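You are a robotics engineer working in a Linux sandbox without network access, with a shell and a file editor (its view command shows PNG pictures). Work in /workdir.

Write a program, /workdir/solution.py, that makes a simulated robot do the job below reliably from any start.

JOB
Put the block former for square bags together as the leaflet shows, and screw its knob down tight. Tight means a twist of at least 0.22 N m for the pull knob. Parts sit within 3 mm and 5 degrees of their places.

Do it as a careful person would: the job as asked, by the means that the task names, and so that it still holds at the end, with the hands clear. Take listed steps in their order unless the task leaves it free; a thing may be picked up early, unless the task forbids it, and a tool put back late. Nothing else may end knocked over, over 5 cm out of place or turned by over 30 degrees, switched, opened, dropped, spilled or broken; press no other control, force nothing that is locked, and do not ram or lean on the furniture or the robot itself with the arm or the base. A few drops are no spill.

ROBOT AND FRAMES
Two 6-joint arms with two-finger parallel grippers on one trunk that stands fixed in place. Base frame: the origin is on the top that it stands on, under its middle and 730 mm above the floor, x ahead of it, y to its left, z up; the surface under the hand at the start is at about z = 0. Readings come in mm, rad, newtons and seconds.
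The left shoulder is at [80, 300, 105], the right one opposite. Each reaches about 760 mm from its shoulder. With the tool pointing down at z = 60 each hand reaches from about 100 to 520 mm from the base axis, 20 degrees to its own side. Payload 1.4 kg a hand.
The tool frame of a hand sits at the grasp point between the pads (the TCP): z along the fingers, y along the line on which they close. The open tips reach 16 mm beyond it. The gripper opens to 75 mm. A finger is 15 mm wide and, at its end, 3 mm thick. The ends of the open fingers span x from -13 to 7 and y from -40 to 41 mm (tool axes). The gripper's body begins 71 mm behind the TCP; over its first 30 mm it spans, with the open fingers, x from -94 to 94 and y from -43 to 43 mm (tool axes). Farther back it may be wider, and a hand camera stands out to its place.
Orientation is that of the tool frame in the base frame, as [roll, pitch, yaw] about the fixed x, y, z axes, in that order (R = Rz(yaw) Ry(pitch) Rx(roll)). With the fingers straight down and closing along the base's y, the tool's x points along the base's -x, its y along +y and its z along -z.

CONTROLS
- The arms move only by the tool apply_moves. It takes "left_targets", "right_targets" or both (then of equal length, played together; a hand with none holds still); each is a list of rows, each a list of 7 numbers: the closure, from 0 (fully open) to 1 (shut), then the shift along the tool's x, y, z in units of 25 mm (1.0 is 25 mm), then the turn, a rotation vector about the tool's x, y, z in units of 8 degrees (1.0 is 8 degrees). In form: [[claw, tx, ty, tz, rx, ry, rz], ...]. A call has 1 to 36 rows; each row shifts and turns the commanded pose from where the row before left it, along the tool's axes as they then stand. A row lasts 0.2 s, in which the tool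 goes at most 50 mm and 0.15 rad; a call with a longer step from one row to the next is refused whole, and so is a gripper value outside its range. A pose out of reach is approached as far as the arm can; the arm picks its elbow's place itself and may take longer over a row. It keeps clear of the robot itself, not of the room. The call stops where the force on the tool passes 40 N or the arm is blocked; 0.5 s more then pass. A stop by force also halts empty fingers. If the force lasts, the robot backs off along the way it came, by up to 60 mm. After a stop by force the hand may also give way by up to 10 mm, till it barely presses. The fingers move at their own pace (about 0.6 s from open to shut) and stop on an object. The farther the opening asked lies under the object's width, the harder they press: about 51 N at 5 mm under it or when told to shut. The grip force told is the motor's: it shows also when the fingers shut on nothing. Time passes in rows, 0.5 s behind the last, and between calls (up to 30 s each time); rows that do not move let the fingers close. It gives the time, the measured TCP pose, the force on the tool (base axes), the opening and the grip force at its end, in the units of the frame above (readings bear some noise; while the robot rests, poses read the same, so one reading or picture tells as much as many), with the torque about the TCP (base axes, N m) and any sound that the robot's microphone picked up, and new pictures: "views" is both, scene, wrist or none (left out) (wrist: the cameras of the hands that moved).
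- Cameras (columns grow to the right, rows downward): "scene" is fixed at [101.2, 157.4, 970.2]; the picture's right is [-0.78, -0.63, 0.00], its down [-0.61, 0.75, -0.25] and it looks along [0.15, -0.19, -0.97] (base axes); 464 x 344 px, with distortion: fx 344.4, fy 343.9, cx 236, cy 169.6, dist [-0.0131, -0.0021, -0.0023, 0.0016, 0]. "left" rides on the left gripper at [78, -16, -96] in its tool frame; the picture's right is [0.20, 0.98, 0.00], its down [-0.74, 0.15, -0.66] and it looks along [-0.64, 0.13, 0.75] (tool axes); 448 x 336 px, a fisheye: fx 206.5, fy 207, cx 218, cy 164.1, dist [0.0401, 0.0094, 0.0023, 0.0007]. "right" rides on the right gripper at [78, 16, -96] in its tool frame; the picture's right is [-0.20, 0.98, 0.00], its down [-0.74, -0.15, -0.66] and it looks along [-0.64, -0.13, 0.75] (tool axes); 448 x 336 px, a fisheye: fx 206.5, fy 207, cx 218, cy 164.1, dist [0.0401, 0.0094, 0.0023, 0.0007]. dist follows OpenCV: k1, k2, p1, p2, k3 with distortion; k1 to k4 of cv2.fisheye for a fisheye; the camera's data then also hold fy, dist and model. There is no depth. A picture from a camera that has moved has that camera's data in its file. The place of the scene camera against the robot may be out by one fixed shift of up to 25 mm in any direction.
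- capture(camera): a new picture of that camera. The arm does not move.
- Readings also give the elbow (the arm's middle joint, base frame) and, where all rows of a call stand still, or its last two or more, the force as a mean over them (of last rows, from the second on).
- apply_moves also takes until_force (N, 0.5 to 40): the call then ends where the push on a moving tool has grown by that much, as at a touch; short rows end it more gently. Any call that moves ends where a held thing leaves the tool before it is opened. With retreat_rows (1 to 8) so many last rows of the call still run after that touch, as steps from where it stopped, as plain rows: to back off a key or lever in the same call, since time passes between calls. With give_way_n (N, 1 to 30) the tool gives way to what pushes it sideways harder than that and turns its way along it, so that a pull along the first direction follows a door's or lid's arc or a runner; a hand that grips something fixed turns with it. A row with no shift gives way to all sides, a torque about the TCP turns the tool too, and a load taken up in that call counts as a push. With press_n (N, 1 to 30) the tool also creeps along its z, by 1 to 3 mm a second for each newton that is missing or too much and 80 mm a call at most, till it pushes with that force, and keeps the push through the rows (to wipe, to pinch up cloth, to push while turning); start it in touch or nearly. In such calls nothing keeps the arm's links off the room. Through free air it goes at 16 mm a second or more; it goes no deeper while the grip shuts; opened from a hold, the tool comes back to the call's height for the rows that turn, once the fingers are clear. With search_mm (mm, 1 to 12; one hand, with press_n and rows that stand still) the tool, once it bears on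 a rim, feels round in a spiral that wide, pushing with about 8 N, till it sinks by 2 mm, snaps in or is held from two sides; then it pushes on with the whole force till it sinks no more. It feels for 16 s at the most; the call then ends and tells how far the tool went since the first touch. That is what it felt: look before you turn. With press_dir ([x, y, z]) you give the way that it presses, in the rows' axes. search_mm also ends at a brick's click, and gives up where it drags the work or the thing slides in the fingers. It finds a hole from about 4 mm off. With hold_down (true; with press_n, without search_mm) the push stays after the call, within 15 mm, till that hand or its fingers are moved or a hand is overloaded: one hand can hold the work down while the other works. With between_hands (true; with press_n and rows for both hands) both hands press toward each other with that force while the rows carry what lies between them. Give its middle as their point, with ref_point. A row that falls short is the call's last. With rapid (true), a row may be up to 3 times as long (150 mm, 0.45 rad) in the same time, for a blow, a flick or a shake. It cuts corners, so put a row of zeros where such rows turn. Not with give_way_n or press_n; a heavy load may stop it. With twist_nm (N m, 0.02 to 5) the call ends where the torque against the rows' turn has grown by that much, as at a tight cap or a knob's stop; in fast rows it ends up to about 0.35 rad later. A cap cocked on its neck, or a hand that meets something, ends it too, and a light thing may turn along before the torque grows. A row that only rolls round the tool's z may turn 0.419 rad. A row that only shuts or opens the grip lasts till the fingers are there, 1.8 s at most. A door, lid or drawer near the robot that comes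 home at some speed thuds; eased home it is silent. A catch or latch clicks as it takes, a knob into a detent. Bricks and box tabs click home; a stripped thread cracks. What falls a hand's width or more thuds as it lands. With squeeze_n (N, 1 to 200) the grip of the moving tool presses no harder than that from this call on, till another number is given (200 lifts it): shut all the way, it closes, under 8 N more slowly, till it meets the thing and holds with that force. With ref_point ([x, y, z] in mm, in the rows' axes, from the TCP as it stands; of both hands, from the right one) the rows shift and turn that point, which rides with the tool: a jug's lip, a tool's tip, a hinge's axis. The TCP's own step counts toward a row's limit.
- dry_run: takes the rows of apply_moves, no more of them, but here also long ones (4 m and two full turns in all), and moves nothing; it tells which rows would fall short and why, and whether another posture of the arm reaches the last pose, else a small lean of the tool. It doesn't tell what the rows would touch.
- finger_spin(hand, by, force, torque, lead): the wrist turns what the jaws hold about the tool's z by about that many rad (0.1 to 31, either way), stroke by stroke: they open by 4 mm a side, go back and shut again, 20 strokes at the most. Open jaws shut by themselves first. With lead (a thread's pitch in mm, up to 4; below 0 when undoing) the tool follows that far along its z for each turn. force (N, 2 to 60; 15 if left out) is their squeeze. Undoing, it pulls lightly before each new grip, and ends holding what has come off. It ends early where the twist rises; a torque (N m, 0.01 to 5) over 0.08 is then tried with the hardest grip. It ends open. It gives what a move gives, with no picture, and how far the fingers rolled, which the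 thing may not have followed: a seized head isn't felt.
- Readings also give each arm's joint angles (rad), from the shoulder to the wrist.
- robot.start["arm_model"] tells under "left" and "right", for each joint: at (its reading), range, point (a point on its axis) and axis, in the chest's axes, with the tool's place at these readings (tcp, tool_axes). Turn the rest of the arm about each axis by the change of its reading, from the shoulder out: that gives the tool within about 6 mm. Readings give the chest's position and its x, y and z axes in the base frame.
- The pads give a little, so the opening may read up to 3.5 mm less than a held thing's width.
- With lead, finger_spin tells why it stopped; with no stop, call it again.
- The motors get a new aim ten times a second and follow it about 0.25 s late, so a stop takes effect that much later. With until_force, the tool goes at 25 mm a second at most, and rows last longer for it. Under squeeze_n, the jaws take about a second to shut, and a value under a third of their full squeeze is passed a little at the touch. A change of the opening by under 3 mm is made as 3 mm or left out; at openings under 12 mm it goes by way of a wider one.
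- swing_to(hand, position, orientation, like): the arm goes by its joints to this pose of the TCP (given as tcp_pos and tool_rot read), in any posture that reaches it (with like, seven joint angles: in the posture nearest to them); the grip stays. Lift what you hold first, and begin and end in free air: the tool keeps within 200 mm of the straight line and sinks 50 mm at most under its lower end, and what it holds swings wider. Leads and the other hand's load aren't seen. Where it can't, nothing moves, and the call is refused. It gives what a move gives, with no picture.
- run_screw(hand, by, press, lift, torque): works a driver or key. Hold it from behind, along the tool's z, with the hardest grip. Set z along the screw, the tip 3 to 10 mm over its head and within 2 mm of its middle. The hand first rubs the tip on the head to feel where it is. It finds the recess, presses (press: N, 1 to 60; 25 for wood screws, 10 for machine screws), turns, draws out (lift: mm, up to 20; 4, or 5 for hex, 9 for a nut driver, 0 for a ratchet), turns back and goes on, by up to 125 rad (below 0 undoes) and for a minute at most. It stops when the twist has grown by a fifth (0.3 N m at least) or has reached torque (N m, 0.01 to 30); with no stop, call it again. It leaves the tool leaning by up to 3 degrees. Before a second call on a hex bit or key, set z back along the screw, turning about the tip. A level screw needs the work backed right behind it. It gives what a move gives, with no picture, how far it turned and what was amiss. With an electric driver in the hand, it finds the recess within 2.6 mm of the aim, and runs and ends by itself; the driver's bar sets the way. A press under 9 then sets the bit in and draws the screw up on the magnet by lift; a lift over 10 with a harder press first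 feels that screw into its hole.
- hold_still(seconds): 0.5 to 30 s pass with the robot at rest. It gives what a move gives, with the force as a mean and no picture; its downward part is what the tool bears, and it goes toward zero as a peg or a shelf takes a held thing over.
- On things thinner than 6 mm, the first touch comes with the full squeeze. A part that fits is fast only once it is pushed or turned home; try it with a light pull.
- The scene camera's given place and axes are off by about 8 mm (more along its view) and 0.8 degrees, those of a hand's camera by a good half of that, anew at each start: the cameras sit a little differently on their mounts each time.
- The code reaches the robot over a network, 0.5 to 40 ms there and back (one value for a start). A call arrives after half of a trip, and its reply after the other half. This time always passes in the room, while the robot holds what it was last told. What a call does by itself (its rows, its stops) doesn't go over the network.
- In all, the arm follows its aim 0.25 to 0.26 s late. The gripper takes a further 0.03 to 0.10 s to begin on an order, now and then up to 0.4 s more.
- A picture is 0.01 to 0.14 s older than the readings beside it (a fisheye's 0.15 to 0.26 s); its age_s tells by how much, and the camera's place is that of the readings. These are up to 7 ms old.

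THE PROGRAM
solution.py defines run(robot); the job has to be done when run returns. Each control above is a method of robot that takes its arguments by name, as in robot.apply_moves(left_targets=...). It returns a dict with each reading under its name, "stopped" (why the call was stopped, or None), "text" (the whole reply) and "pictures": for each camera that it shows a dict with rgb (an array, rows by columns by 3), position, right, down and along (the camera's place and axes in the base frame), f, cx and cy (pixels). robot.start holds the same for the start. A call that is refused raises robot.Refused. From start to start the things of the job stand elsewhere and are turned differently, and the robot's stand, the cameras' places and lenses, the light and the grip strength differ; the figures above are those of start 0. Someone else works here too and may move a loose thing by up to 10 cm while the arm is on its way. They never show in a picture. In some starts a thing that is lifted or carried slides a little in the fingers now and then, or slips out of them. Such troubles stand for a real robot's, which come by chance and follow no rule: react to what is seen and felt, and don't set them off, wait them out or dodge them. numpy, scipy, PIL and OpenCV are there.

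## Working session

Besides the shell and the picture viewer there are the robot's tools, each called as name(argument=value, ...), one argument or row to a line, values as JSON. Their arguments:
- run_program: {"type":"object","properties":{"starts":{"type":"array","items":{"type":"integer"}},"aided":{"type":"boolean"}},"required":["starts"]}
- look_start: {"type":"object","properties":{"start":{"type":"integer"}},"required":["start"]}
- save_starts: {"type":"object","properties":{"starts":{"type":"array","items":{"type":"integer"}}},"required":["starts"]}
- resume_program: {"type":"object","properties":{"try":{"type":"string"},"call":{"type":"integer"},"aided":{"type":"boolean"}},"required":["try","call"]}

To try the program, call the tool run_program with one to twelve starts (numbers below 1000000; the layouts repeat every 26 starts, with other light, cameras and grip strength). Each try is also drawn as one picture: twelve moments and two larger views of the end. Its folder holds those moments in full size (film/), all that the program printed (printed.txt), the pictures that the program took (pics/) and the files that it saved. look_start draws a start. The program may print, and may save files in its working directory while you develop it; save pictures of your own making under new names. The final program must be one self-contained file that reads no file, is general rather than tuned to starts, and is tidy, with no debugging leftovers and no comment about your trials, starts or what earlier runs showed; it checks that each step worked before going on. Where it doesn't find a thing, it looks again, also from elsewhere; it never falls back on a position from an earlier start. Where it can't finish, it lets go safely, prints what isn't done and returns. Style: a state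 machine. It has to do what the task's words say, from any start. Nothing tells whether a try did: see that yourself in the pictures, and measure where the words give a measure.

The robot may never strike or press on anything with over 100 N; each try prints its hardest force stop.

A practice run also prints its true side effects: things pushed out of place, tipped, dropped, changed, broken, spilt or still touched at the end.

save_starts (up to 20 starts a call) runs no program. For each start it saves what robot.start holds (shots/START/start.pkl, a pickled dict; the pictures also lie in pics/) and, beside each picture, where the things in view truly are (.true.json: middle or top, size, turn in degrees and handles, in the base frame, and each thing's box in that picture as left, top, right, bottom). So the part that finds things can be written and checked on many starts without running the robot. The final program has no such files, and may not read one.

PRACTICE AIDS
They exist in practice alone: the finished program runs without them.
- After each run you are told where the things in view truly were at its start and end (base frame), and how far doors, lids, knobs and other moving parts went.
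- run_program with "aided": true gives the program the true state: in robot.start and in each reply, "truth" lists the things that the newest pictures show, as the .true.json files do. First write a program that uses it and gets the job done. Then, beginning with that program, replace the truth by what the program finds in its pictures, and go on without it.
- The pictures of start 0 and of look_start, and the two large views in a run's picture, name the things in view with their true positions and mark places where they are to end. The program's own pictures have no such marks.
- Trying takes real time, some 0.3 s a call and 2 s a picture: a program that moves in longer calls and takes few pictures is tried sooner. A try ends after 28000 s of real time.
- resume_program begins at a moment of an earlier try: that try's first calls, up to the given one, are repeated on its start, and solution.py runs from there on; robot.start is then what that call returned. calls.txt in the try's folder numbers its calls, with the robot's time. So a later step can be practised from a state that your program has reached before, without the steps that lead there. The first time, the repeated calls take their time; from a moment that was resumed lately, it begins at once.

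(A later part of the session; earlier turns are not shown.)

```bash
cd /workdir && python3 tmp/sm.py 058 2>&1 | cut -c1-220 | head -120
```

```text
== 058_start273 37:lCOR~ DROP 59:rCOR~ 84:lSOL 109:lCOR DROP 131:lCOR~ seek 163:lCOR 208:lFIL 264:lFIL DROP 288:rFIL~ 313:rFIL 356:rGUS DROP 378:lGUS~ 403:lGUS 451:lGUS~ 475:lGUS 538:rCOV 578:lKNO T 
   730 The former is put together, and its knob is tight with 0.47 N m. (real 1819 s cpu 236, 13 strokes)
== 058_start274 37:lCOV~ DROP 66:lCOV~ 92:lSOL DROP 114:rSOL 139:lCOR DROP 168:lCOR~ 193:rCOR 243:lFIL 291:lFIL~ DROP 314:rFIL~ 317:lFIL~ 342:lFIL 383:lGUS 426:lGUS~ 450:rGUS miss 519:lCOV 557:lKNO 
   584 start_thread: a pose is out of reach for the left arm reach_knob T 
   722 The former is put together, and its knob is tight with 0.43 N m. (real 1880 s cpu 246, 14 strokes)
== 058_start275 39:lSOL 63:lCOR 106:lFIL 148:rFIL 190:rGUS 242:lGUS~ 267:lGUS 316:rCOV 
   322 grasp: the cover is no longer seen 327:rCOV DROP 357:lCOV DROP 383:lCOV DROP 412:lCOV 447:lKNO miss miss T 
   611 The former is put together, and its knob is tight with 0.46 N m. (real 1440 s cpu 123, 12 strokes)
== 058_start276 seek 49:lSOL 74:lCOR DROP 96:lCOR~ 120:lCOR 168:rFIL 215:lFIL 268:lGUS 314:lGUS DROP 336:lGUS~ 360:rGUS 411:rCOV~ 415:rCOV~ 439:rCOV DROP 469:lCOV~ DROP 495:lCOV 534:rKNO T 
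   690 The former is put together, and its knob is tight with 0.51 N m. (real 1662 s cpu 180, 13 strokes)
== 058_start277 39:lSOL 63:lCOR 114:lFIL 163:lFIL~ DROP 185:lFIL~ DROP 207:lFIL~ 
   221 grasp: the filler is not seen in the hand put_away 233:lFIL~ 257:lFIL DROP 283:lFIL~ DROP 307:lFIL~ 332:lFIL 379:lGUS miss miss 461:lGUS~ 485:lGUS 536:lCOV 582:lKNO T 
   734 The former is put together, and its knob is tight with 0.46 N m. (real 1622 s cpu 165, 13 strokes)
== 058_start278 39:lSOL DROP 63:rSOL 88:lCOR 135:lFIL 178:lFIL DROP seek 211:lFIL~ 236:lFIL~ DROP 259:lFIL~ DROP 287:rFIL~ 313:lFIL 360:lGUS 419:lGUS miss 511:lCOV 567:lKNO~ 570:lKNO T 
   732 The former is put together, and its knob is tight with 0.51 N m. (real 2032 s cpu 284, 13 strokes)
== 058_start279 39:lSOL DROP 61:lSOL DROP 92:lSOL 117:lCOR DROP 141:lCOR~ 165:lCOR~ 190:rCOR DROP 216:lCOR~ 240:lCOR 292:rFIL~ 317:rFIL 369:lFIL~ 394:lFIL SLIP seek 424:lFIL~ 448:lFIL 499:lGUS 543:lGUS~ 567:lGUS miss 654
   849 The former is put together, and its knob is tight with 0.53 N m. (real 2081 s cpu 293, 13 strokes)
== 058_start280 41:lSOL DROP 63:rSOL 88:rCOR 134:rFIL 180:lFIL 223:lGUS DROP 253:lGUS 309:lGUS~ 334:rGUS DROP 360:lGUS~ 384:lGUS 
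   398 grasp: the gusset is not seen in the hand put_away 408:rGUS 464:rCOV 
   474 REACH ["right hand out of reach, approached as far as the arm can: row 2 (row 2: the arm would meet the robot's body; short by 3.0 mm and 0.0 rad)"] 
   474 grasp: the right arm stopped: out of reach 480:rCOV 514:rKNO T 
   660 The former is put together, and its knob is tight with 0.45 N m. (real 1624 s cpu 181, 13 strokes)
== 058_start281 39:rCOV~ DROP 69:lSOL 94:lCOR DROP 121:rCOR~ 145:rCOR 188:lFIL DROP 218:lFIL~ 
   222 approach: the filler is not seen where it should be 229:lFIL~ 
   233 approach: the filler is not seen where it should be 242:lFIL~ 
   245 approach: the filler is not seen where it should be 252:lFIL~ 
   255 approach: the filler is not seen where it should be 263:lFIL~ 
   267 approach: the filler is not seen where it should be 273:lFIL~ 
   277 approach: the filler is not seen where it should be 283:lFIL~ 
   287 approach: the filler is not seen where it should be 292:lFIL~ 
   295 approach: the filler is not seen where it should be 302:lFIL~ 
   305 approach: the filler is not seen where it should be 314:rFIL~ 
   319 approach: the filler is not seen where it should be 324:lFIL~ 
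   328 approach: the filler is not seen where it should be 336:lFIL~ 
   340 approach: the filler is not seen where it should be 345:lFIL~ 
   348 approach: the filler is not seen where it should be seek 361:lFIL~ 385:rFIL 441:lFIL~ 466:lFIL 512:rGUS 560:rGUS~ 584:lGUS 658:rCOV 694:lKNO DROP 717:rKNO~ 743:rKNO~ 768:rKNO T 
   932 The former is put together, and its knob is tight with 0.50 N m. (real 2403 s cpu 463, 13 strokes)
== 058_start282 39:rSOL 63:lCOR 110:rFIL DROP 133:lFIL 180:rFIL~ 205:rFIL 249:rGUS 295:rGUS~ 319:rGUS 370:rCOV DROP 401:lCOV 
   408 grasp: the cover is no longer seen 413:lCOV~ 437:lCOV 472:rKNO T 
   640 The former is put together, and its knob is tight with 0.51 N m. (real 1566 s cpu 161, 16 strokes)
== 058_start283 39:rSOL DROP 68:lSOL~ DROP 97:lSOL~ 
   112 grasp: the sole is not seen in the hand put_away 125:lSOL 149:lCOR DROP 174:lCOR~ DROP 206:lCOR~ 232:lCOR~ 257:lCOR 303:lFIL 350:lFIL 399:rGUS miss miss miss miss 498:lGUS 545:rCOV 585:rKNO T 
   734 The former is put together, and its knob is tight with 0.46 N m. (real 1861 s cpu 243, 13 strokes)
== 058_start284 39:lSOL 63:rCOR DROP 88:rCOR~ 112:rCOR 156:rFIL 199:lFIL~ 224:rFIL DROP 250:lFIL~ DROP 272:lFIL~ 296:lFIL DROP 318:rFIL~ SLIP 348:lFIL~ 
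   351 approach: the filler is not seen where it should be 360:lFIL~ 385:rFIL miss 450:rGUS 508:rGUS~ 532:rGUS 587:rCOV 632:rKNO 
   664 start_thread: a pose is out of reach for the right arm reach_knob T 
   803 The former is put together, and its knob is tight with 0.43 N m. (real 1921 s cpu 219, 14 strokes)
```

```bash
cd /workdir && cat src/j_job.py
```

```text
# ----------------------------------------------------------------------------
# The job, as a state machine: each state does one thing, checks it and names the next
# ----------------------------------------------------------------------------
# Postures (bearing, radius, height, lean, roll) from which the hand cameras look over the table;
# the first ones are high and turned inward, so they are safe before anything is known of the room
FIRST_VIEWS = [(5, 230, 335, 42), (45, 230, 335, 42)]
MORE_VIEWS = [(35, 230, 280, 30), (60, 190, 190, 10, 30), (10, 200, 205, 14), (-10, 230, 280, 30),
              (-35, 200, 205, 14), (-20, 200, 190, 15, 80), (-35, 230, 335, 42)]
PARKING = [(-35, 230, 335, 42), (-25, 190, 335, 42), (-10, 180, 335, 42), (5, 180, 335, 42)]
SEARCH_POINTS = np.array([(x, y, 20.0) for x in (130, 310, 490) for y in (-440, -220, 0, 220, 440)])
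MOST_TROUBLES, MOST_MOVES = 24, 60
# mm over the rim at which a part is lined up, and where to aim (along, aside) after each miss
GAP = 4.5
AIMS = np.array([(0, 0), (0, 0), (0, 1.1), (0, -1.1), (1.1, 0), (-0.9, 0)])
# mm by which a dovetail is held outward as it enters, so that the blocks' faces clear each other,
# and the inward step, foot first, that leaves no play between them in the end
DOVETAILED, OUTWARD = ('filler', 'gusset'), 1.2
INWARD = np.array([-3.5, 0, 0, 0, 1.5 * DEG, 0])
# mm by which the held core seems nearer to the camera than it is
CORE_ALLOWANCE = 1.2
# mm aside, mm up and degrees by which a part may be off before it is put home again
TOLERANCE = np.array([2.4, 2.8, 3.5])
# mm by which the knob comes down in a turn, and the most steps of 6 degrees in one stroke
THREAD_PITCH, STROKE = 1.25, 24
KNOB_GRIP, KNOB_OPENING = aimed((0, 0, 25), 0.0, 16 * DEG), 56.0
# N m: what the wrist reads while the knob runs free, and the twist beyond that which is aimed for
IDLE_TWIST, TIGHT_TWIST = 0.12, 0.42


class Job:
    def __init__(self, robot):
        self.rig = Rig(robot)
        self.scene = Scene(self.rig)
        self.planner = Planner(self.scene)
        self.move, self.arm, self.part = None, self.rig.arms[0], None
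        self.troubles = self.moves = self.misses = self.vain_searches = 0
        self.refits, self.askew, self.inspected = collections.Counter(), {}, False
        self.focus, self.eyes = np.array([300.0, 0.0, 20.0]), []
        self.seat_turn, self.grip, self.wound, self.twist = np.eye(4), KNOB_GRIP, 0.0, 0.0

    def run(self, state):
        while state:
            state = self.step(state)
        self.report()

    def step(self, state):
        try:
            return state()
        except (Trouble, ValueError, LookupError, cv2.error) as trouble:
            print(f'{state.__name__}: {trouble}')
            self.troubles += 1
            if state == self.abandon:
                return None
            return self.recover if self.troubles < MOST_TROUBLES + 4 else self.abandon

    def report(self):
        scene = self.scene
        undone = [f'the {name} is not in place' for name in scene.free_seats()]
        undone += [f'the {name} does not sit right' for name in scene.seated if self.askew.get(name)]
        if self.twist < TIGHT_TWIST or scene.misfit('knob')[1] > 3:
            undone.append('the knob is not screwed down tight')
        print('Not done: ' + '; '.join(undone) if undone else
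              f'The former is put together, and its knob is tight with {self.twist:.2f} N m.')

    # Moving about
    def travel(self, arm, goal):
        if arm.chain.slack(goal) < -0.25:
            raise Trouble(f'a pose is out of reach for the {arm.side} arm')
        goal = np.clip(goal, *(arm.chain.limits + (0.01, -0.01)).T)
        arm.get_in_step()
        path = Room(self.scene, arm).route(goal)
        path[-1] = goal + arm.lead_for(goal - ([arm.joints] + path)[-2])
        arm.follow([joints for joints in path for _ in range(2)], pace=24.0 if arm.load else 30.0)

    def park(self, arm):
        postures = np.array([arm.posture(*posture) for posture in PARKING])
        gaps = Room(self.scene, arm, with_other=False).clearance(postures, arm.opening)[:, 0]
        goal = postures[np.minimum(gaps, 1.5 * MARGIN).argmax()]
        if np.abs(goal - arm.joints).max() > 0.15:
            self.travel(arm, goal)

    def back_off(self, arm):
        """Draw the hand back along its fingers, as far as there is room behind it."""
        tool = arm.tool()
        path = np.nan_to_num([arm.eased(tool @ shift(z=-back)) for back in (0, NEAR / 2, NEAR, HOVER)])
        gaps = Room(self.scene, arm, []).clearance(path, arm.opening)[:, 0]
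        free = np.cumprod((arm.chain.slack(path) > 0) & (gaps > min(gaps[0], 10) - 3)).astype(bool)
        if free[1]:
            arm.follow(list(path[free][1:] + arm.lead.mean(0)), pace=16.0)

    def look_at(self, target):
        """A search in a close picture of a point, taken from where none was taken lately."""
        options = []
        for distances in ((230, 300), (380, 450)):
            for arm in self.rig.seeing:
                for joints, eye in zip(*Room(self.scene, arm, with_other=False).viewpoints(target, distances)):
                    novelty = min([length(eye - other) for other in self.eyes[-8:]] + [220])
                    options.append((novelty - 0.1 * length((joints - arm.joints) * JOINT_TRAVEL), arm, joints, eye))
            if options:
                break
        if not options:
            return None
        _, arm, joints, eye = max(options, key=lambda option: option[0])
        self.eyes.append(eye)
        self.park(arm.other)
        self.travel(arm, joints)
        sight = self.scene.look(arm, search=True)
        self.scene.map_table([sight])
        return sight

    def best_turn(self, frame, rise=LIFT):
        """Of the poses that the part's symmetry makes equal, the one that suits the grasp, and whether it is free."""
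        part, grasp = self.part, self.move.grasp
        room = Room(self.scene, self.arm, [other for other in self.scene.parts if other is not part], with_other=False)
        frames, costs = frame @ alike(part.kind), grasp_costs(room, part.kind, frame, [grasp], rise).ravel()
        if np.isinf(costs.min()):
            tools = frames @ grasp.tool
            return frames[(self.arm.slack(tools) - tools[:, 2, 2]).argmax()], False
        return frames[costs.argmin()], True

    # Finding the parts
    def survey(self):
        """Rise, check each camera against its fingers, and find the leaflet, the wall and the first parts."""
        scene = self.scene
        scene.sights = [Sight(arm, self.rig.robot.start['pictures'][arm.side]) for arm in self.rig.seeing]
        scene.find_leaflet(anew=True)
        for arm in self.rig.arms:
            tool = arm.tool()
            heights = np.linspace(15, FIRST_VIEWS[0][2] - tool[2, 3], 9)
            arm.follow([arm.eased(shift(z=height) @ tool) for height in heights] + [arm.posture(*FIRST_VIEWS[0])])
        for arm in self.rig.seeing:
            for view in FIRST_VIEWS:
                arm.follow([arm.posture(*view)])
                scene.sights.append(Sight(arm, arm.picture()))
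            arm.follow([arm.posture(*PARKING[-1])])
            arm.checked = any(scene.measure_mount(sight) for sight in scene.sights[::-1] if sight.arm is arm)
        scene.find_leaflet(anew=True)
        for sight in scene.sights:
            scene.study(sight)
        scene.find_leaflet()
        scene.map_table(scene.sights)
        return self.look_around

    def look_around(self):
        scene = self.scene
        for arm in self.rig.seeing:
            self.park(arm.other)
            for view in MORE_VIEWS:
                goal = arm.posture(*view)
                if arm.chain.slack(goal) > 0.02 and Room(scene, arm).clearance(goal[None], arm.opening)[0, 0] > MARGIN:
                    self.travel(arm, goal)
                    scene.sights.append(scene.look(arm, search=True))
                    scene.find_wall()
        scene.map_table(scene.sights)
        scene.sights = []
        return self.plan

    def seek(self):
        """Look over the table piece by piece, from where things went wrong outward, till no part is missing."""
        self.scene.shaken = self.scene.puzzled = True
        self.vain_searches += 1
        for target in sorted(SEARCH_POINTS, key=lambda point: length(point - self.focus)):
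            if self.look_at(target) and not self.scene.missing():
                self.vain_searches = 0
                break
        return self.plan

    def inspect(self):
        """Before the cover goes on: see from two sides how the blocks stand on the sole."""
        self.scene.jostle(1.5, 1.0)
        for side in (50, -50):
            self.look_at(carry(self.planner.site, (side, 0, 30)))
        self.inspected = True
        return self.plan

    # Deciding what to do next
    def plan(self):
        scene, planner = self.scene, self.planner
        wanted = [SEATS[name].kind for name in scene.free_seats()]
        self.part, self.misses, self.moves = scene.seated.get('knob'), 0, self.moves + 1
        if self.twist >= TIGHT_TWIST or self.troubles >= MOST_TROUBLES or self.moves > MOST_MOVES:
            return self.finish
        if not wanted:
            return self.reach_knob
        for name in ['cover'] if 'cover' in scene.seated else scene.seated:
            self.askew[name] = (scene.misfit(name) > (3, 3, 5)).any()
        if scene.missing() and self.vain_searches < (1 if scene.loose(wanted[0]) else 3):
            return self.seek
        if not scene.loose(wanted[0]):
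            print(f'a {wanted[0]} is nowhere to be found')
            return self.finish
        if scene.seated:
            planner.site = scene.seated['sole'].frame
        elif planner.site is None:
            planner.choose_site()
        if wanted[0] == 'cover' and not self.inspected:
            return self.inspect
        self.move = self.refit(wanted[0]) or planner.next_move(wanted[0])
        if not self.move:
            raise Trouble(f'the {wanted[0]} cannot be taken')
        self.arm, self.part = self.move.arm, self.move.part
        if isinstance(self.move, Shove):
            print(f'the {self.arm.side} hand shoves the {self.part.kind} into the open')
            return self.shove
        goal = 'its seat' if self.move.seat else 'a free spot'
        print(f'the {self.arm.side} hand takes the {self.part.kind} to {goal}')
        return self.approach

    def refit(self, next_kind):
        """The move that puts a part home again, if one of the last to go in does not sit right."""
        for name in list(self.scene.seated)[1:][-2 if next_kind == 'cover' else -1:]:
            allowed = TOLERANCE * (1 if next_kind in ('cover', 'knob') else (2.5, 1, 2.5))
            if (self.scene.misfit(name) > allowed).any() and self.refits[name] < 2:
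                print(f'the {name} does not sit right')
                self.refits[name] += 1
                return self.planner.refit(name)
        return None

    # Taking a part
    def approach(self):
        arm, part, grasp = self.arm, self.part, self.move.grasp
        self.park(arm.other)
        arm.set_opening(grasp.opening)
        part.frame = planned = self.best_turn(part.frame)[0]
        self.travel(arm, arm.eased(planned @ grasp.tool @ shift(z=-HOVER)))
        part.nearest = np.inf
        sight = self.scene.look(arm, search=True)
        if part not in self.scene.parts:
            self.focus = part.middle()
            return self.plan
        if part.sight is not sight:
            raise Trouble(f'the {part.kind} is not seen where it should be')
        moved = step_between(planned, part.frame)
        in_place = length(moved[:3]) < 20 and length(moved[3:]) < 18 * DEG
        if in_place and self.best_turn(part.frame)[1] and arm.can_reach(part.frame @ grasp.tool):
            return self.grasp
        self.planner.shun(self.move, 3.0 * in_place)
        return self.plan

    def grasp(self):
        arm, part, grasp = self.arm, self.part, self.move.grasp
        was_seated = part.seat is not None
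        arm.creep([part.frame @ grasp.tool @ shift(z=-back) for back in (NEAR + 15, NEAR)], pace=10.0)
        if self.scene.look(arm) is not part.sight:
            raise Trouble(f'the {part.kind} is no longer seen')
        goal = part.frame @ grasp.tool
        if not arm.creep([goal @ shift(z=-back) for back in (26, 15, 6, 0)], give=7.0):
            raise Trouble(f'the hand met something on its way to the {part.kind}')
        arm.set_opening(0.0)
        if not -5.0 < arm.opening - grasp.width < 4.0:
            raise Trouble(f'the jaws did not shut on the {part.kind} as they should')
        self.scene.take(part, arm, grasp.tool[:3, 3])
        tool = arm.tool()
        arm.creep([shift(z=height) @ tool for height in (14, 28)], learning=0.01, pace=8.0)
        self.check_load()
        if self.move.seat in (None, 'sole'):
            return self.set_down
        self.seat_turn = np.eye(4)
        frame = self.seat_frame()
        if was_seated:
            self.seat_turn = inverse(frame) @ most_like(part.kind, frame, part.where())
            return self.insert if self.has_entered() else self.try_again
        self.seat_turn = inverse(frame) @ self.best_turn(frame, SEATS[self.move.seat].slide + 12)[0]
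        return self.bring

    def check_load(self):
        sight = self.scene.look(self.arm)
        if sight is not self.part.sight:
            raise Trouble(f'the {self.part.kind} is not seen in the hand')
        if length(step_between(inverse(self.part.frame), self.move.grasp.tool)[3:]) > 25 * DEG:
            raise Trouble(f'the {self.part.kind} has swung round in the hand')
        return sight

    # Setting a part down on the table
    def set_down(self):
        arm, part = self.arm, self.part
        spot, free = self.best_turn(self.planner.site if self.move.seat else self.move.spot)
        self.planner.tried_spots.append(spot[:2, 3])
        if not free:
            return self.put_away
        self.travel(arm, arm.eased(shift(z=28) @ spot @ inverse(part.frame)))
        self.scene.look(arm)
        goal = spot @ inverse(part.frame)
        arm.creep([shift(z=height) @ goal for height in (16, 9, 3)], give=10.0, learning=0.008)
        arm.creep([shift(z=-3) @ goal], learning=0.0)
        return self.release

    def release(self):
        arm, part, name = self.arm, self.part, self.move.seat
        arm.relax()
        left = abs(part.where()[2, 3] - SEATS[name].place[2, 3]) if name else 0.0
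        arm.set_opening(self.move.grasp.opening)
        self.scene.let_go(arm, name)
        if name:
            self.scene.jostle(3.0, 2.0)
            self.rig.belief.fade(part.slot, 1, spread_of((0, 0, left / 2 if SEATS[name].anchor else 0), 0))
            self.inspected = name in ('cover', 'knob')
            self.planner.start_afresh()
        self.back_off(arm)
        if self.scene.look(arm, search=not name) is not part.sight:
            raise Trouble(f'the {part.kind} is not seen where it was put')
        return self.plan

    # Fitting a part into its seat
    def seat_frame(self, squared=0.0):
        """The seat as the neighbouring part offers it, or (squared 1) where it belongs on the sole."""
        seat, seated = SEATS[self.move.seat], self.scene.seated
        frame = seated[seat.anchor].frame @ inverse(SEATS[seat.anchor].place) @ seat.place
        place = most_like(seat.kind, seated['sole'].frame @ seat.place, frame)
        step = step_between(frame, place) * (0, 1, 0, 0, 0, 1) + INWARD * (seat.kind in DOVETAILED)
        return frame @ nudge(squared * step)

    def over_seat(self, height, offset=(0.0, 0.0), squared=0.0):
        """The tool pose that holds the part this far over its seat, and this far along and aside."""
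        return self.seat_frame(squared) @ shift(*offset, height) @ self.seat_turn @ inverse(self.part.frame)

    def aim(self):
        kind, toward_camera = self.part.kind, (self.seat_turn @ inverse(self.part.frame))[:2, 0]
        if kind in DOVETAILED:
            return AIMS[self.misses] + (OUTWARD, 0)
        return 1.4 * AIMS[self.misses] + CORE_ALLOWANCE * toward_camera * (kind == 'core')

    def bring(self):
        """Hold the part beside its seat, where one picture shows both."""
        arm, seat = self.arm, SEATS[self.move.seat]
        room = Room(self.scene, arm)

        def ease(offset):
            joints = np.nan_to_num(arm.solve(self.over_seat(seat.slide + 12, offset)))
            gap = room.clearance(joints[None], arm.opening, self.part)[0, 0]
            return min(arm.chain.slack(joints), 0.15) + min(gap, 15) / 100

        beside = max((0, 60.0), (0, -60.0), key=ease)
        self.scene.jostle(1.5, 1.0)
        sights = []
        for height in (seat.slide + 30, seat.slide + 12):
            self.travel(arm, arm.eased(self.over_seat(height, beside)))
            sights.append(self.check_load())
        if not any(map(self.scene.former_in, sights)):
            raise Trouble('the former is not seen where it should be')
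        arm.creep([self.over_seat(seat.slide + 26, offset) for offset in (beside, self.aim())], pace=14.0)
        return self.align

    def align(self):
        arm, seat = self.arm, SEATS[self.move.seat]
        arm.creep([self.over_seat(seat.slide + 14, self.aim())])
        for _ in range(6):
            arm.settle(self.over_seat(seat.slide + GAP, self.aim()), 0.5, self.foot())
            if self.check_load().former_missed:
                return self.try_again
            if arm.miss(self.over_seat(seat.slide + GAP, self.aim()), self.foot()) < 0.8:
                break
        return self.start_thread if seat.kind == 'knob' else self.insert

    def foot(self):
        """The middle of the held part's lower end, in the tool frame."""
        return (self.part.frame @ inverse(self.seat_turn))[:3, 3]

    def height_left(self):
        return carry(self.arm.tool(), self.foot())[2] - SEATS[self.move.seat].place[2, 3]

    def has_entered(self):
        """Whether the held part is down in its guide, and neither on its rim nor beside it."""
        if self.move.seat in (None, 'sole'):
            return False
        seat, held = SEATS[self.move.seat], inverse(self.seat_frame()) @ self.part.where() @ inverse(self.seat_turn)
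        beside = length(carry(held, seat.slide / 2 * UP)[:2]) > (6.3 if seat.kind in DOVETAILED else 12)
        return not beside and held[2, 3] < seat.slide - (-1 if seat.kind == 'knob' else 12)

    def insert(self):
        """Feel the part in, slide it down, and on the way steer it to its place on the sole."""
        arm, seat, foot = self.arm, SEATS[self.move.seat], self.foot()
        entry = seat.slide - np.array([2, 7, 12, 18])
        heights = [*entry[entry > 5], *np.arange(entry[-1] - 13, 8, -13.0), 3, -2, -7]
        depths = [seat.slide - height for height in heights if height < self.height_left() + 2]
        poses = [self.over_seat(seat.slide - depth, self.aim() * np.interp(depth, (8, 25), (1, 0)),
                                np.interp(depth / seat.slide, (0.25, 0.8), (0, 1))) for depth in depths]
        lead, feeling = arm.lead.copy(), sum(depth <= 18 for depth in depths)
        if not feeling or arm.creep(poses[:feeling], foot, 4.0, 0.001, 2.0):
            arm.creep(poses[feeling:], foot, 5.0, 0.002)
        if 4 < self.height_left() < seat.slide - 8:
            arm.relax()
            tool, left = arm.tool(), self.height_left()
            arm.creep([shift(z=-drop) @ tool for drop in np.linspace(6, left + 6, int(left / 10) + 2)], foot, 8.0, 0.0)
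        arm.lead[:] = lead
        if self.height_left() < seat.slide - 12:
            self.scene.jostle(2.0, 1.5)
            self.scene.look(arm)
        return self.release if self.has_entered() else self.try_again

    def try_again(self):
        self.misses += 1
        tool, rise = self.arm.tool(), max(SEATS[self.move.seat].slide - self.height_left(), 0) + 10
        self.arm.creep([shift(z=height) @ tool for height in np.arange(rise, 0, -18)[::-1]])
        self.scene.jostle(3.0, 2.0)
        if self.misses >= len(AIMS):
            raise Trouble(f'the {self.part.kind} does not go in')
        return self.bring

    # Screwing the knob down
    def on_knob(self, angle, height=None):
        """The tool pose that holds the knob, turned by this angle about the stud."""
        if height is None:
            height = max(SEATS['knob'].slide - 0.5 - THREAD_PITCH * self.wound / (2 * np.pi), 0)
        return self.seat_frame() @ upright(0, 0, angle, height) @ self.seat_turn @ self.grip

    def knob_angle(self):
        return yaw_of(inverse(self.seat_frame()) @ self.arm.tool() @ inverse(self.seat_turn @ self.grip))

    def strokes(self, arm):
        """The clockwise strokes, as runs of angles, that an arm can make with ease."""
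        angles = np.arange(360, -360, -6) * DEG
        joints = np.nan_to_num(arm.solve(np.array([self.on_knob(angle) for angle in angles])))
        gaps = Room(self.scene, arm, self.scene.loose(), with_other=False).clearance(joints, KNOB_OPENING)[:, 0]
        able = (arm.chain.slack(joints) > 0.09) & (gaps > 10) & (not arm.dazzled)
        runs = np.split(np.arange(len(able)), np.flatnonzero(np.diff(able)) + 1)
        return [angles[run] for run in runs if able[run[0]]]

    def longest_stroke(self):
        options = [(arm, run) for arm in (self.arm, self.arm.other) for run in self.strokes(arm) if len(run) > 5]
        if not options:
            raise Trouble('the knob cannot be turned where the former stands')
        return max(options, key=lambda option: min(len(option[1]), STROKE))

    def swing(self):
        """The middle part of the stroke in which the hand now is."""
        now = self.knob_angle()
        run = min(self.strokes(self.arm), key=lambda run: np.abs(run - now).min(), default=np.array([now]))
        spare = max(len(run) - STROKE, 0) // 2
        return run[spare:len(run) - spare]

    def start_thread(self):
        """Set the knob on the stud and turn it; if the thread has taken, it holds against a light pull."""
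        arm, top, aim = self.arm, SEATS['knob'].slide, pose(self.seat_frame()[:3, :2] @ self.aim())
        self.grip, self.wound = inverse(self.part.frame), 0.0
        arm.creep([aim @ self.on_knob(0, top + gap) for gap in (2, -1, -3)], learning=0.001, pace=2.0)
        angles = np.linspace(0, min(self.swing()[-1], -20 * DEG), 12)
        arm.sweep([aim @ self.on_knob(angle, top - 1) for angle in angles], push=4.0)
        arm.relax()
        before = arm.tool()
        arm.creep([shift(z=7) @ before], learning=0.0)
        if arm.tool()[2, 3] - before[2, 3] > 4.0:
            return self.try_again
        arm.creep([before], learning=0.0)
        self.let_knob_go()
        self.scene.let_go(arm, 'knob')
        self.grip, self.wound = KNOB_GRIP, -angles[-1]
        return self.wind

    def reach_knob(self):
        """Come back, with open jaws, to the knob that stands on the stud."""
        self.grip = KNOB_GRIP
        self.arm, angles = self.longest_stroke()
        arm, angle = self.arm, angles[len(angles) // 2]
        self.park(arm.other)
        arm.set_opening(KNOB_OPENING)
        self.travel(arm, arm.eased(self.on_knob(angle) @ shift(z=-HOVER)))
        self.scene.jostle(3.0, 3.0)
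        if not self.scene.former_in(self.scene.look(arm)):
            raise Trouble('the former is not seen where it should be')
        if not arm.creep([self.on_knob(angle) @ shift(z=-back) for back in (NEAR, 20, 10, 2)], give=7.0):
            raise Trouble('the hand met something on its way to the knob')
        return self.wind

    def let_knob_go(self):
        self.arm.relax()
        self.arm.set_opening(KNOB_OPENING)
        self.arm.get_in_step()

    def grip_knob(self, angle):
        """Swing the open jaws back round the knob, see where the former now stands, and shut them."""
        arm = self.arm
        now = angle - (angle - self.knob_angle() + 1) % (2 * np.pi) + 1
        arm.sweep([shift(z=2) @ self.on_knob(each) for each in np.linspace(now, angle, 14)])
        self.scene.jostle(2.0, 3.0)
        if not self.scene.former_in(self.scene.look(arm)):
            raise Trouble('the former is not seen under the hand')
        arm.settle(self.on_knob(angle), 1.5, np.zeros(3))
        arm.set_opening(0.0)
        if abs(arm.opening - self.move.grasp.width) > 3:
            raise Trouble('the jaws did not shut on the knob')

    def wind(self):
        """One stroke of the knob, bearing down in the last turns; a growing twist means that it is home."""
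        arm, angles = self.arm, self.swing()
        push = np.interp(self.wound / (2 * np.pi), (2, 4), (3.0, 13.0))
        if len(angles) <= min(len(self.longest_stroke()[1]), STROKE) / 2:
            self.back_off(arm)
            return self.reach_knob
        self.grip_knob(angles[0])
        try:
            for run, options in ((angles[:3], {}), (angles[2:], {'twist_nm': 0.14})):
                arm.sweep([self.on_knob(angle) for angle in run], push, **options)
                snug = arm.twist > IDLE_TWIST + 0.14
                if snug:
                    break
        except Stopped:
            snug = True
        self.wound += max(abs(wrap(angles[0] - self.knob_angle())), 15 * DEG)
        self.let_knob_go()
        if self.wound > 2 * np.pi * (SEATS['knob'].slide / THREAD_PITCH + 4):
            raise Trouble('the knob turns without coming down')
        return self.tighten if snug else self.wind

    def tighten(self):
        """Bearing down keeps the former from turning along until the twist is high enough."""
        arm, angles = self.arm, self.swing()
        angle, push = angles[len(angles) // 3], 10.0
        self.grip_knob(angle)
        for count in range(12):
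            arm.sweep([self.on_knob(angle - step * DEG) for step in range(4)], push)
            angle -= 3 * DEG
            if arm.twist > IDLE_TWIST + TIGHT_TWIST or count > 3 and arm.twist < IDLE_TWIST + 0.08:
                break
            push = min(push + 2.5, 25.0)
        self.twist = arm.twist - IDLE_TWIST
        self.let_knob_go()
        if self.twist < TIGHT_TWIST:
            return self.wind
        self.back_off(arm)
        self.scene.jostle(2.0, 3.0)
        self.scene.look(arm)
        return self.finish

    # When something has gone wrong
    def recover(self):
        """Find out whether the hand still holds its part, and get it free of things."""
        arm, part = self.arm, self.part
        self.scene.shaken = True
        arm.get_in_step()
        if not part:
            return self.seek
        self.planner.shun(self.move, 3.0)
        if arm.load:
            arm.set_opening(0.0)
            if arm.opening > max(self.move.grasp.width - 8, 1.5):
                return self.release if self.has_entered() else self.put_away
            print(f'the {part.kind} has slipped out of the hand')
            self.scene.let_go(arm)
            if self.scene.seated and footprint_gap(FORMER, self.scene.seated['sole'].frame, part.middle()) < 5:
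                self.scene.forget(part)
        arm.relax()
        arm.set_opening(self.move.grasp.opening)
        self.back_off(arm)
        return self.review

    def shove(self):
        """Set the shut fingers down behind a part and push it over the table."""
        arm, part, travel = self.arm, self.part, self.move.travel
        before = self.look_at(part.middle())
        self.park(arm.other)
        arm.set_opening(0.0)
        self.travel(arm, arm.eased(shift(z=HOVER) @ part.frame @ self.move.grasp.tool))
        if self.scene.look(arm) is not part.sight and (not before or before is not part.sight):
            raise Trouble(f'the {part.kind} is not seen where it should be')
        start, way = part.frame @ self.move.grasp.tool, travel / length(travel)
        if not arm.creep([shift(z=height) @ start for height in (50, 30, 15, 5, 0)], give=7.0):
            raise Trouble(f'the hand met something on its way behind the {part.kind}')
        arm.creep([pose(share * (travel + SHOVE_RUN_UP * way)) @ start for share in np.arange(1, 7) / 6], give=10.0)
        tool = arm.tool()
        part.frame = at_rest(part.kind, pose(tool[:3, 3] - start[:3, 3] - SHOVE_RUN_UP * way) @ part.frame)
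        self.rig.belief.fade(part.slot, 0, doubt_on_table(15, 15))
        arm.creep([pose(height * UP - 8 * way) @ tool for height in (5, 40, HOVER)])
        return self.review

    def put_away(self):
        self.move = self.planner.put_away(self.part, self.arm, self.move.grasp)
        self.arm.creep([shift(z=15) @ self.arm.tool()])
        return self.set_down

    def review(self):
        """Look from several sides at where the part should be; if it is not seen there, it is not there."""
        scene, part, seen = self.scene, self.part, False
        self.focus = part.middle()
        if scene.seated:
            scene.jostle(3.0, 2.0)
        for _ in range(4):
            sight = self.look_at(self.focus)
            seen |= sight is not None and part.sight is sight
            if not scene.missing() and (seen or part not in scene.parts):
                break
        if not seen:
            scene.forget(part)
        return self.plan

    def abandon(self):
        """Nothing else works: lower what the hand holds until it bears, and let go."""
        arm, tool = self.arm, self.arm.tool()
        if arm.load and tool[2, 3] > 25:
            arm.creep([shift(z=-drop) @ tool for drop in np.arange(8, tool[2, 3] - 15, 8)], give=6.0)
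        arm.relax()
        arm.set_opening(FULL_OPENING)
        self.back_off(arm)

    def finish(self):
        for arm in (self.arm, self.arm.other):
            self.park(arm)


def run(robot):
    job = Job(robot)
    job.run(job.survey)
```

```bash
cd /workdir && awk '$1+0>=205 && $1+0<=365' runs/058_start281/log.txt | cut -c1-210 | head -120; ls runs/058_start281 | head -20
```

```text
calls.txt
dbg_001.jpg
dbg_002.jpg
dbg_003.jpg
dbg_004.jpg
dbg_005.jpg
dbg_006.jpg
dbg_007.jpg
dbg_008.jpg
dbg_009.jpg
dbg_010.jpg
dbg_011.jpg
dbg_012.jpg
dbg_013.jpg
dbg_014.jpg
dbg_015.jpg
dbg_016.jpg
dbg_017.jpg
dbg_018.jpg
dbg_019.jpg
```

```bash
cd /workdir && grep -n "INJECTED\|not seen\|takes the" runs/058_start281/log.txt | cut -c1-170 | sed -n 1,16p; echo; sed -n '/INJECTED drop of filler/,+45p' runs/058_start281/log.txt | cut -c1-230
```

```text
16:[39 t90] >> the right hand takes the cover to a free spot
26:[54 t119] >> INJECTED drop of cover at [ 343. -219.   73.]
38:[69 t165] >> the left hand takes the sole to its seat
56:[94 t212] >> the left hand takes the core to its seat
66:[109 t239] >> INJECTED drop of core at [301. -43. 188.]
78:[121 t265] >> the right hand takes the core to a free spot
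95:[145 t312] >> the right hand takes the core to its seat
121:[188 t383] >> the left hand takes the filler to its seat
131:[204 t414] >> INJECTED drop of filler at [152.  70. 211.]
143:[218 t458] >> the left hand takes the filler to a free spot
146:[222 t478] >> approach: the filler is not seen where it should be
154:[229 t505] >> the left hand takes the filler to a free spot
157:[233 t523] >> approach: the filler is not seen where it should be
166:[242 t547] >> the left hand takes the filler to a free spot
169:[245 t560] >> approach: the filler is not seen where it should be
177:[252 t579] >> the left hand takes the filler to a free spot

[204 t414] >> INJECTED drop of filler at [152.  70. 211.]
[204 t414] >> bring: dropped
[204 t414] STATE recover
[206 t416] >> the filler has slipped out of the hand
[209 t420] STATE review
[211 t423] look 47 l cor= s0.82 c0.89 u0, sol= FAIL s0.77 c-2.98 u0 
[213 t430] look 48 l fil FAIL s0.19 c0.43 u17, cor= s0.63 c0.51 u0, sol= FAIL s0.30 c-0.15 u1 
[215 t440] look 49 l kno s0.83 c0.73 u0, fil FAIL s0.13 c-0.03 u16, cor= s0.71 c0.71 u2, sol= FAIL s0.47 c-0.01 u1 
[218 t458]   FORGET filler [151.  73.  50.] None
[218 t458] look 50 r cor= s0.89 c0.89 u1, sol= FAIL s0.52 c0.41 u3, NEW fil[178, 19, 16] up[-1.0, 0.0, 0.0] s0.74 c0.96 r311 
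[218 t458]   FORGET filler [151.  73.  50.] None
[218 t458] STATE plan
[218 t458] >> the left hand takes the filler to a free spot
[218 t458] STATE approach
[222 t478] look 51 l kno s0.85 c0.78 u4, fil FAIL s0.43 c0.91 u1, cor= s0.76 c0.75 u1, sol= FAIL s0.58 c-0.99 u1 
[222 t478] >> approach: the filler is not seen where it should be
[222 t478] STATE recover
[224 t484] STATE review
[227 t496]   FORGET filler [178.  19.  16.] None
[227 t496] look 52 r fil FAIL s0.54 c0.73 u28, cor= s0.87 c0.91 u0, sol= FAIL s0.53 c0.43 u4, kno s0.91 c0.32 u0, gus s0.89 c0.97 u1 
[229 t505] look 53 r gus s0.89 c0.97 u1, cor= s0.83 c0.87 u1, sol= s0.60 c0.69 u1, NEW fil[179, 20, 16] up[-1.0, 0.0, 0.0] s0.78 c0.88 r304 
[229 t505]   FORGET filler [178.  19.  16.] None
[229 t505] STATE plan
[229 t505] >> the left hand takes the filler to a free spot
[229 t505] STATE approach
[233 t523] look 54 l kno s0.87 c0.89 u0, fil FAIL s0.40 c0.92 u24, gus s0.84 c0.99 u1, cor= s0.78 c0.72 u0, sol= FAIL s0.41 c0.00 u0 
[233 t523] >> approach: the filler is not seen where it should be
[233 t523] STATE recover
[236 t531] STATE review
[238 t535]   FORGET filler [179.  20.  16.] None
[238 t535] look 55 l kno s0.89 c0.96 u3, fil FAIL s0.20 c0.68 u16, cor= s0.70 c0.76 u1, sol= FAIL s0.48 c-0.13 u2 
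[240 t541] look 56 l kno s0.87 c0.90 u0, cor= s0.78 c0.76 u0, sol= FAIL s0.49 c-0.04 u2 
[242 t547] look 57 l kno s0.81 c0.13 u1, cor= s0.82 c0.83 u1, sol= FAIL s0.50 c0.23 u2, NEW fil[175, 15, 16] up[-1.0, -0.0, 0.0] s0.67 c0.76 r304 
[242 t547]   FORGET filler [179.  20.  16.] None
[242 t547] STATE plan
[242 t547] >> the left hand takes the filler to a free spot
[242 t547] STATE approach
[245 t560] look 58 l kno s0.87 c0.81 u2, fil FAIL s0.39 c0.92 u16, cor= s0.71 c0.75 u1, sol= FAIL s0.64 c-0.68 u1 
[245 t560] >> approach: the filler is not seen where it should be
[245 t560] STATE recover
[248 t567] STATE review
[250 t571]   FORGET filler [175.  15.  16.] None
[250 t571] look 59 l fil FAIL s0.21 c0.81 u11, kno s0.85 c0.92 u1, gus s0.85 c0.97 u0, cor= s0.66 c0.71 u0, sol= FAIL s0.45 c-0.12 u1 
[252 t579] look 60 l cor= s0.74 c0.74 u1, sol= FAIL s0.45 c-0.07 u1, NEW fil[176, 18, 16] up[-1.0, -0.0, 0.0] s0.63 c0.88 r303 
[252 t579]   FORGET filler [175.  15.  16.] None
[252 t579] STATE plan
```

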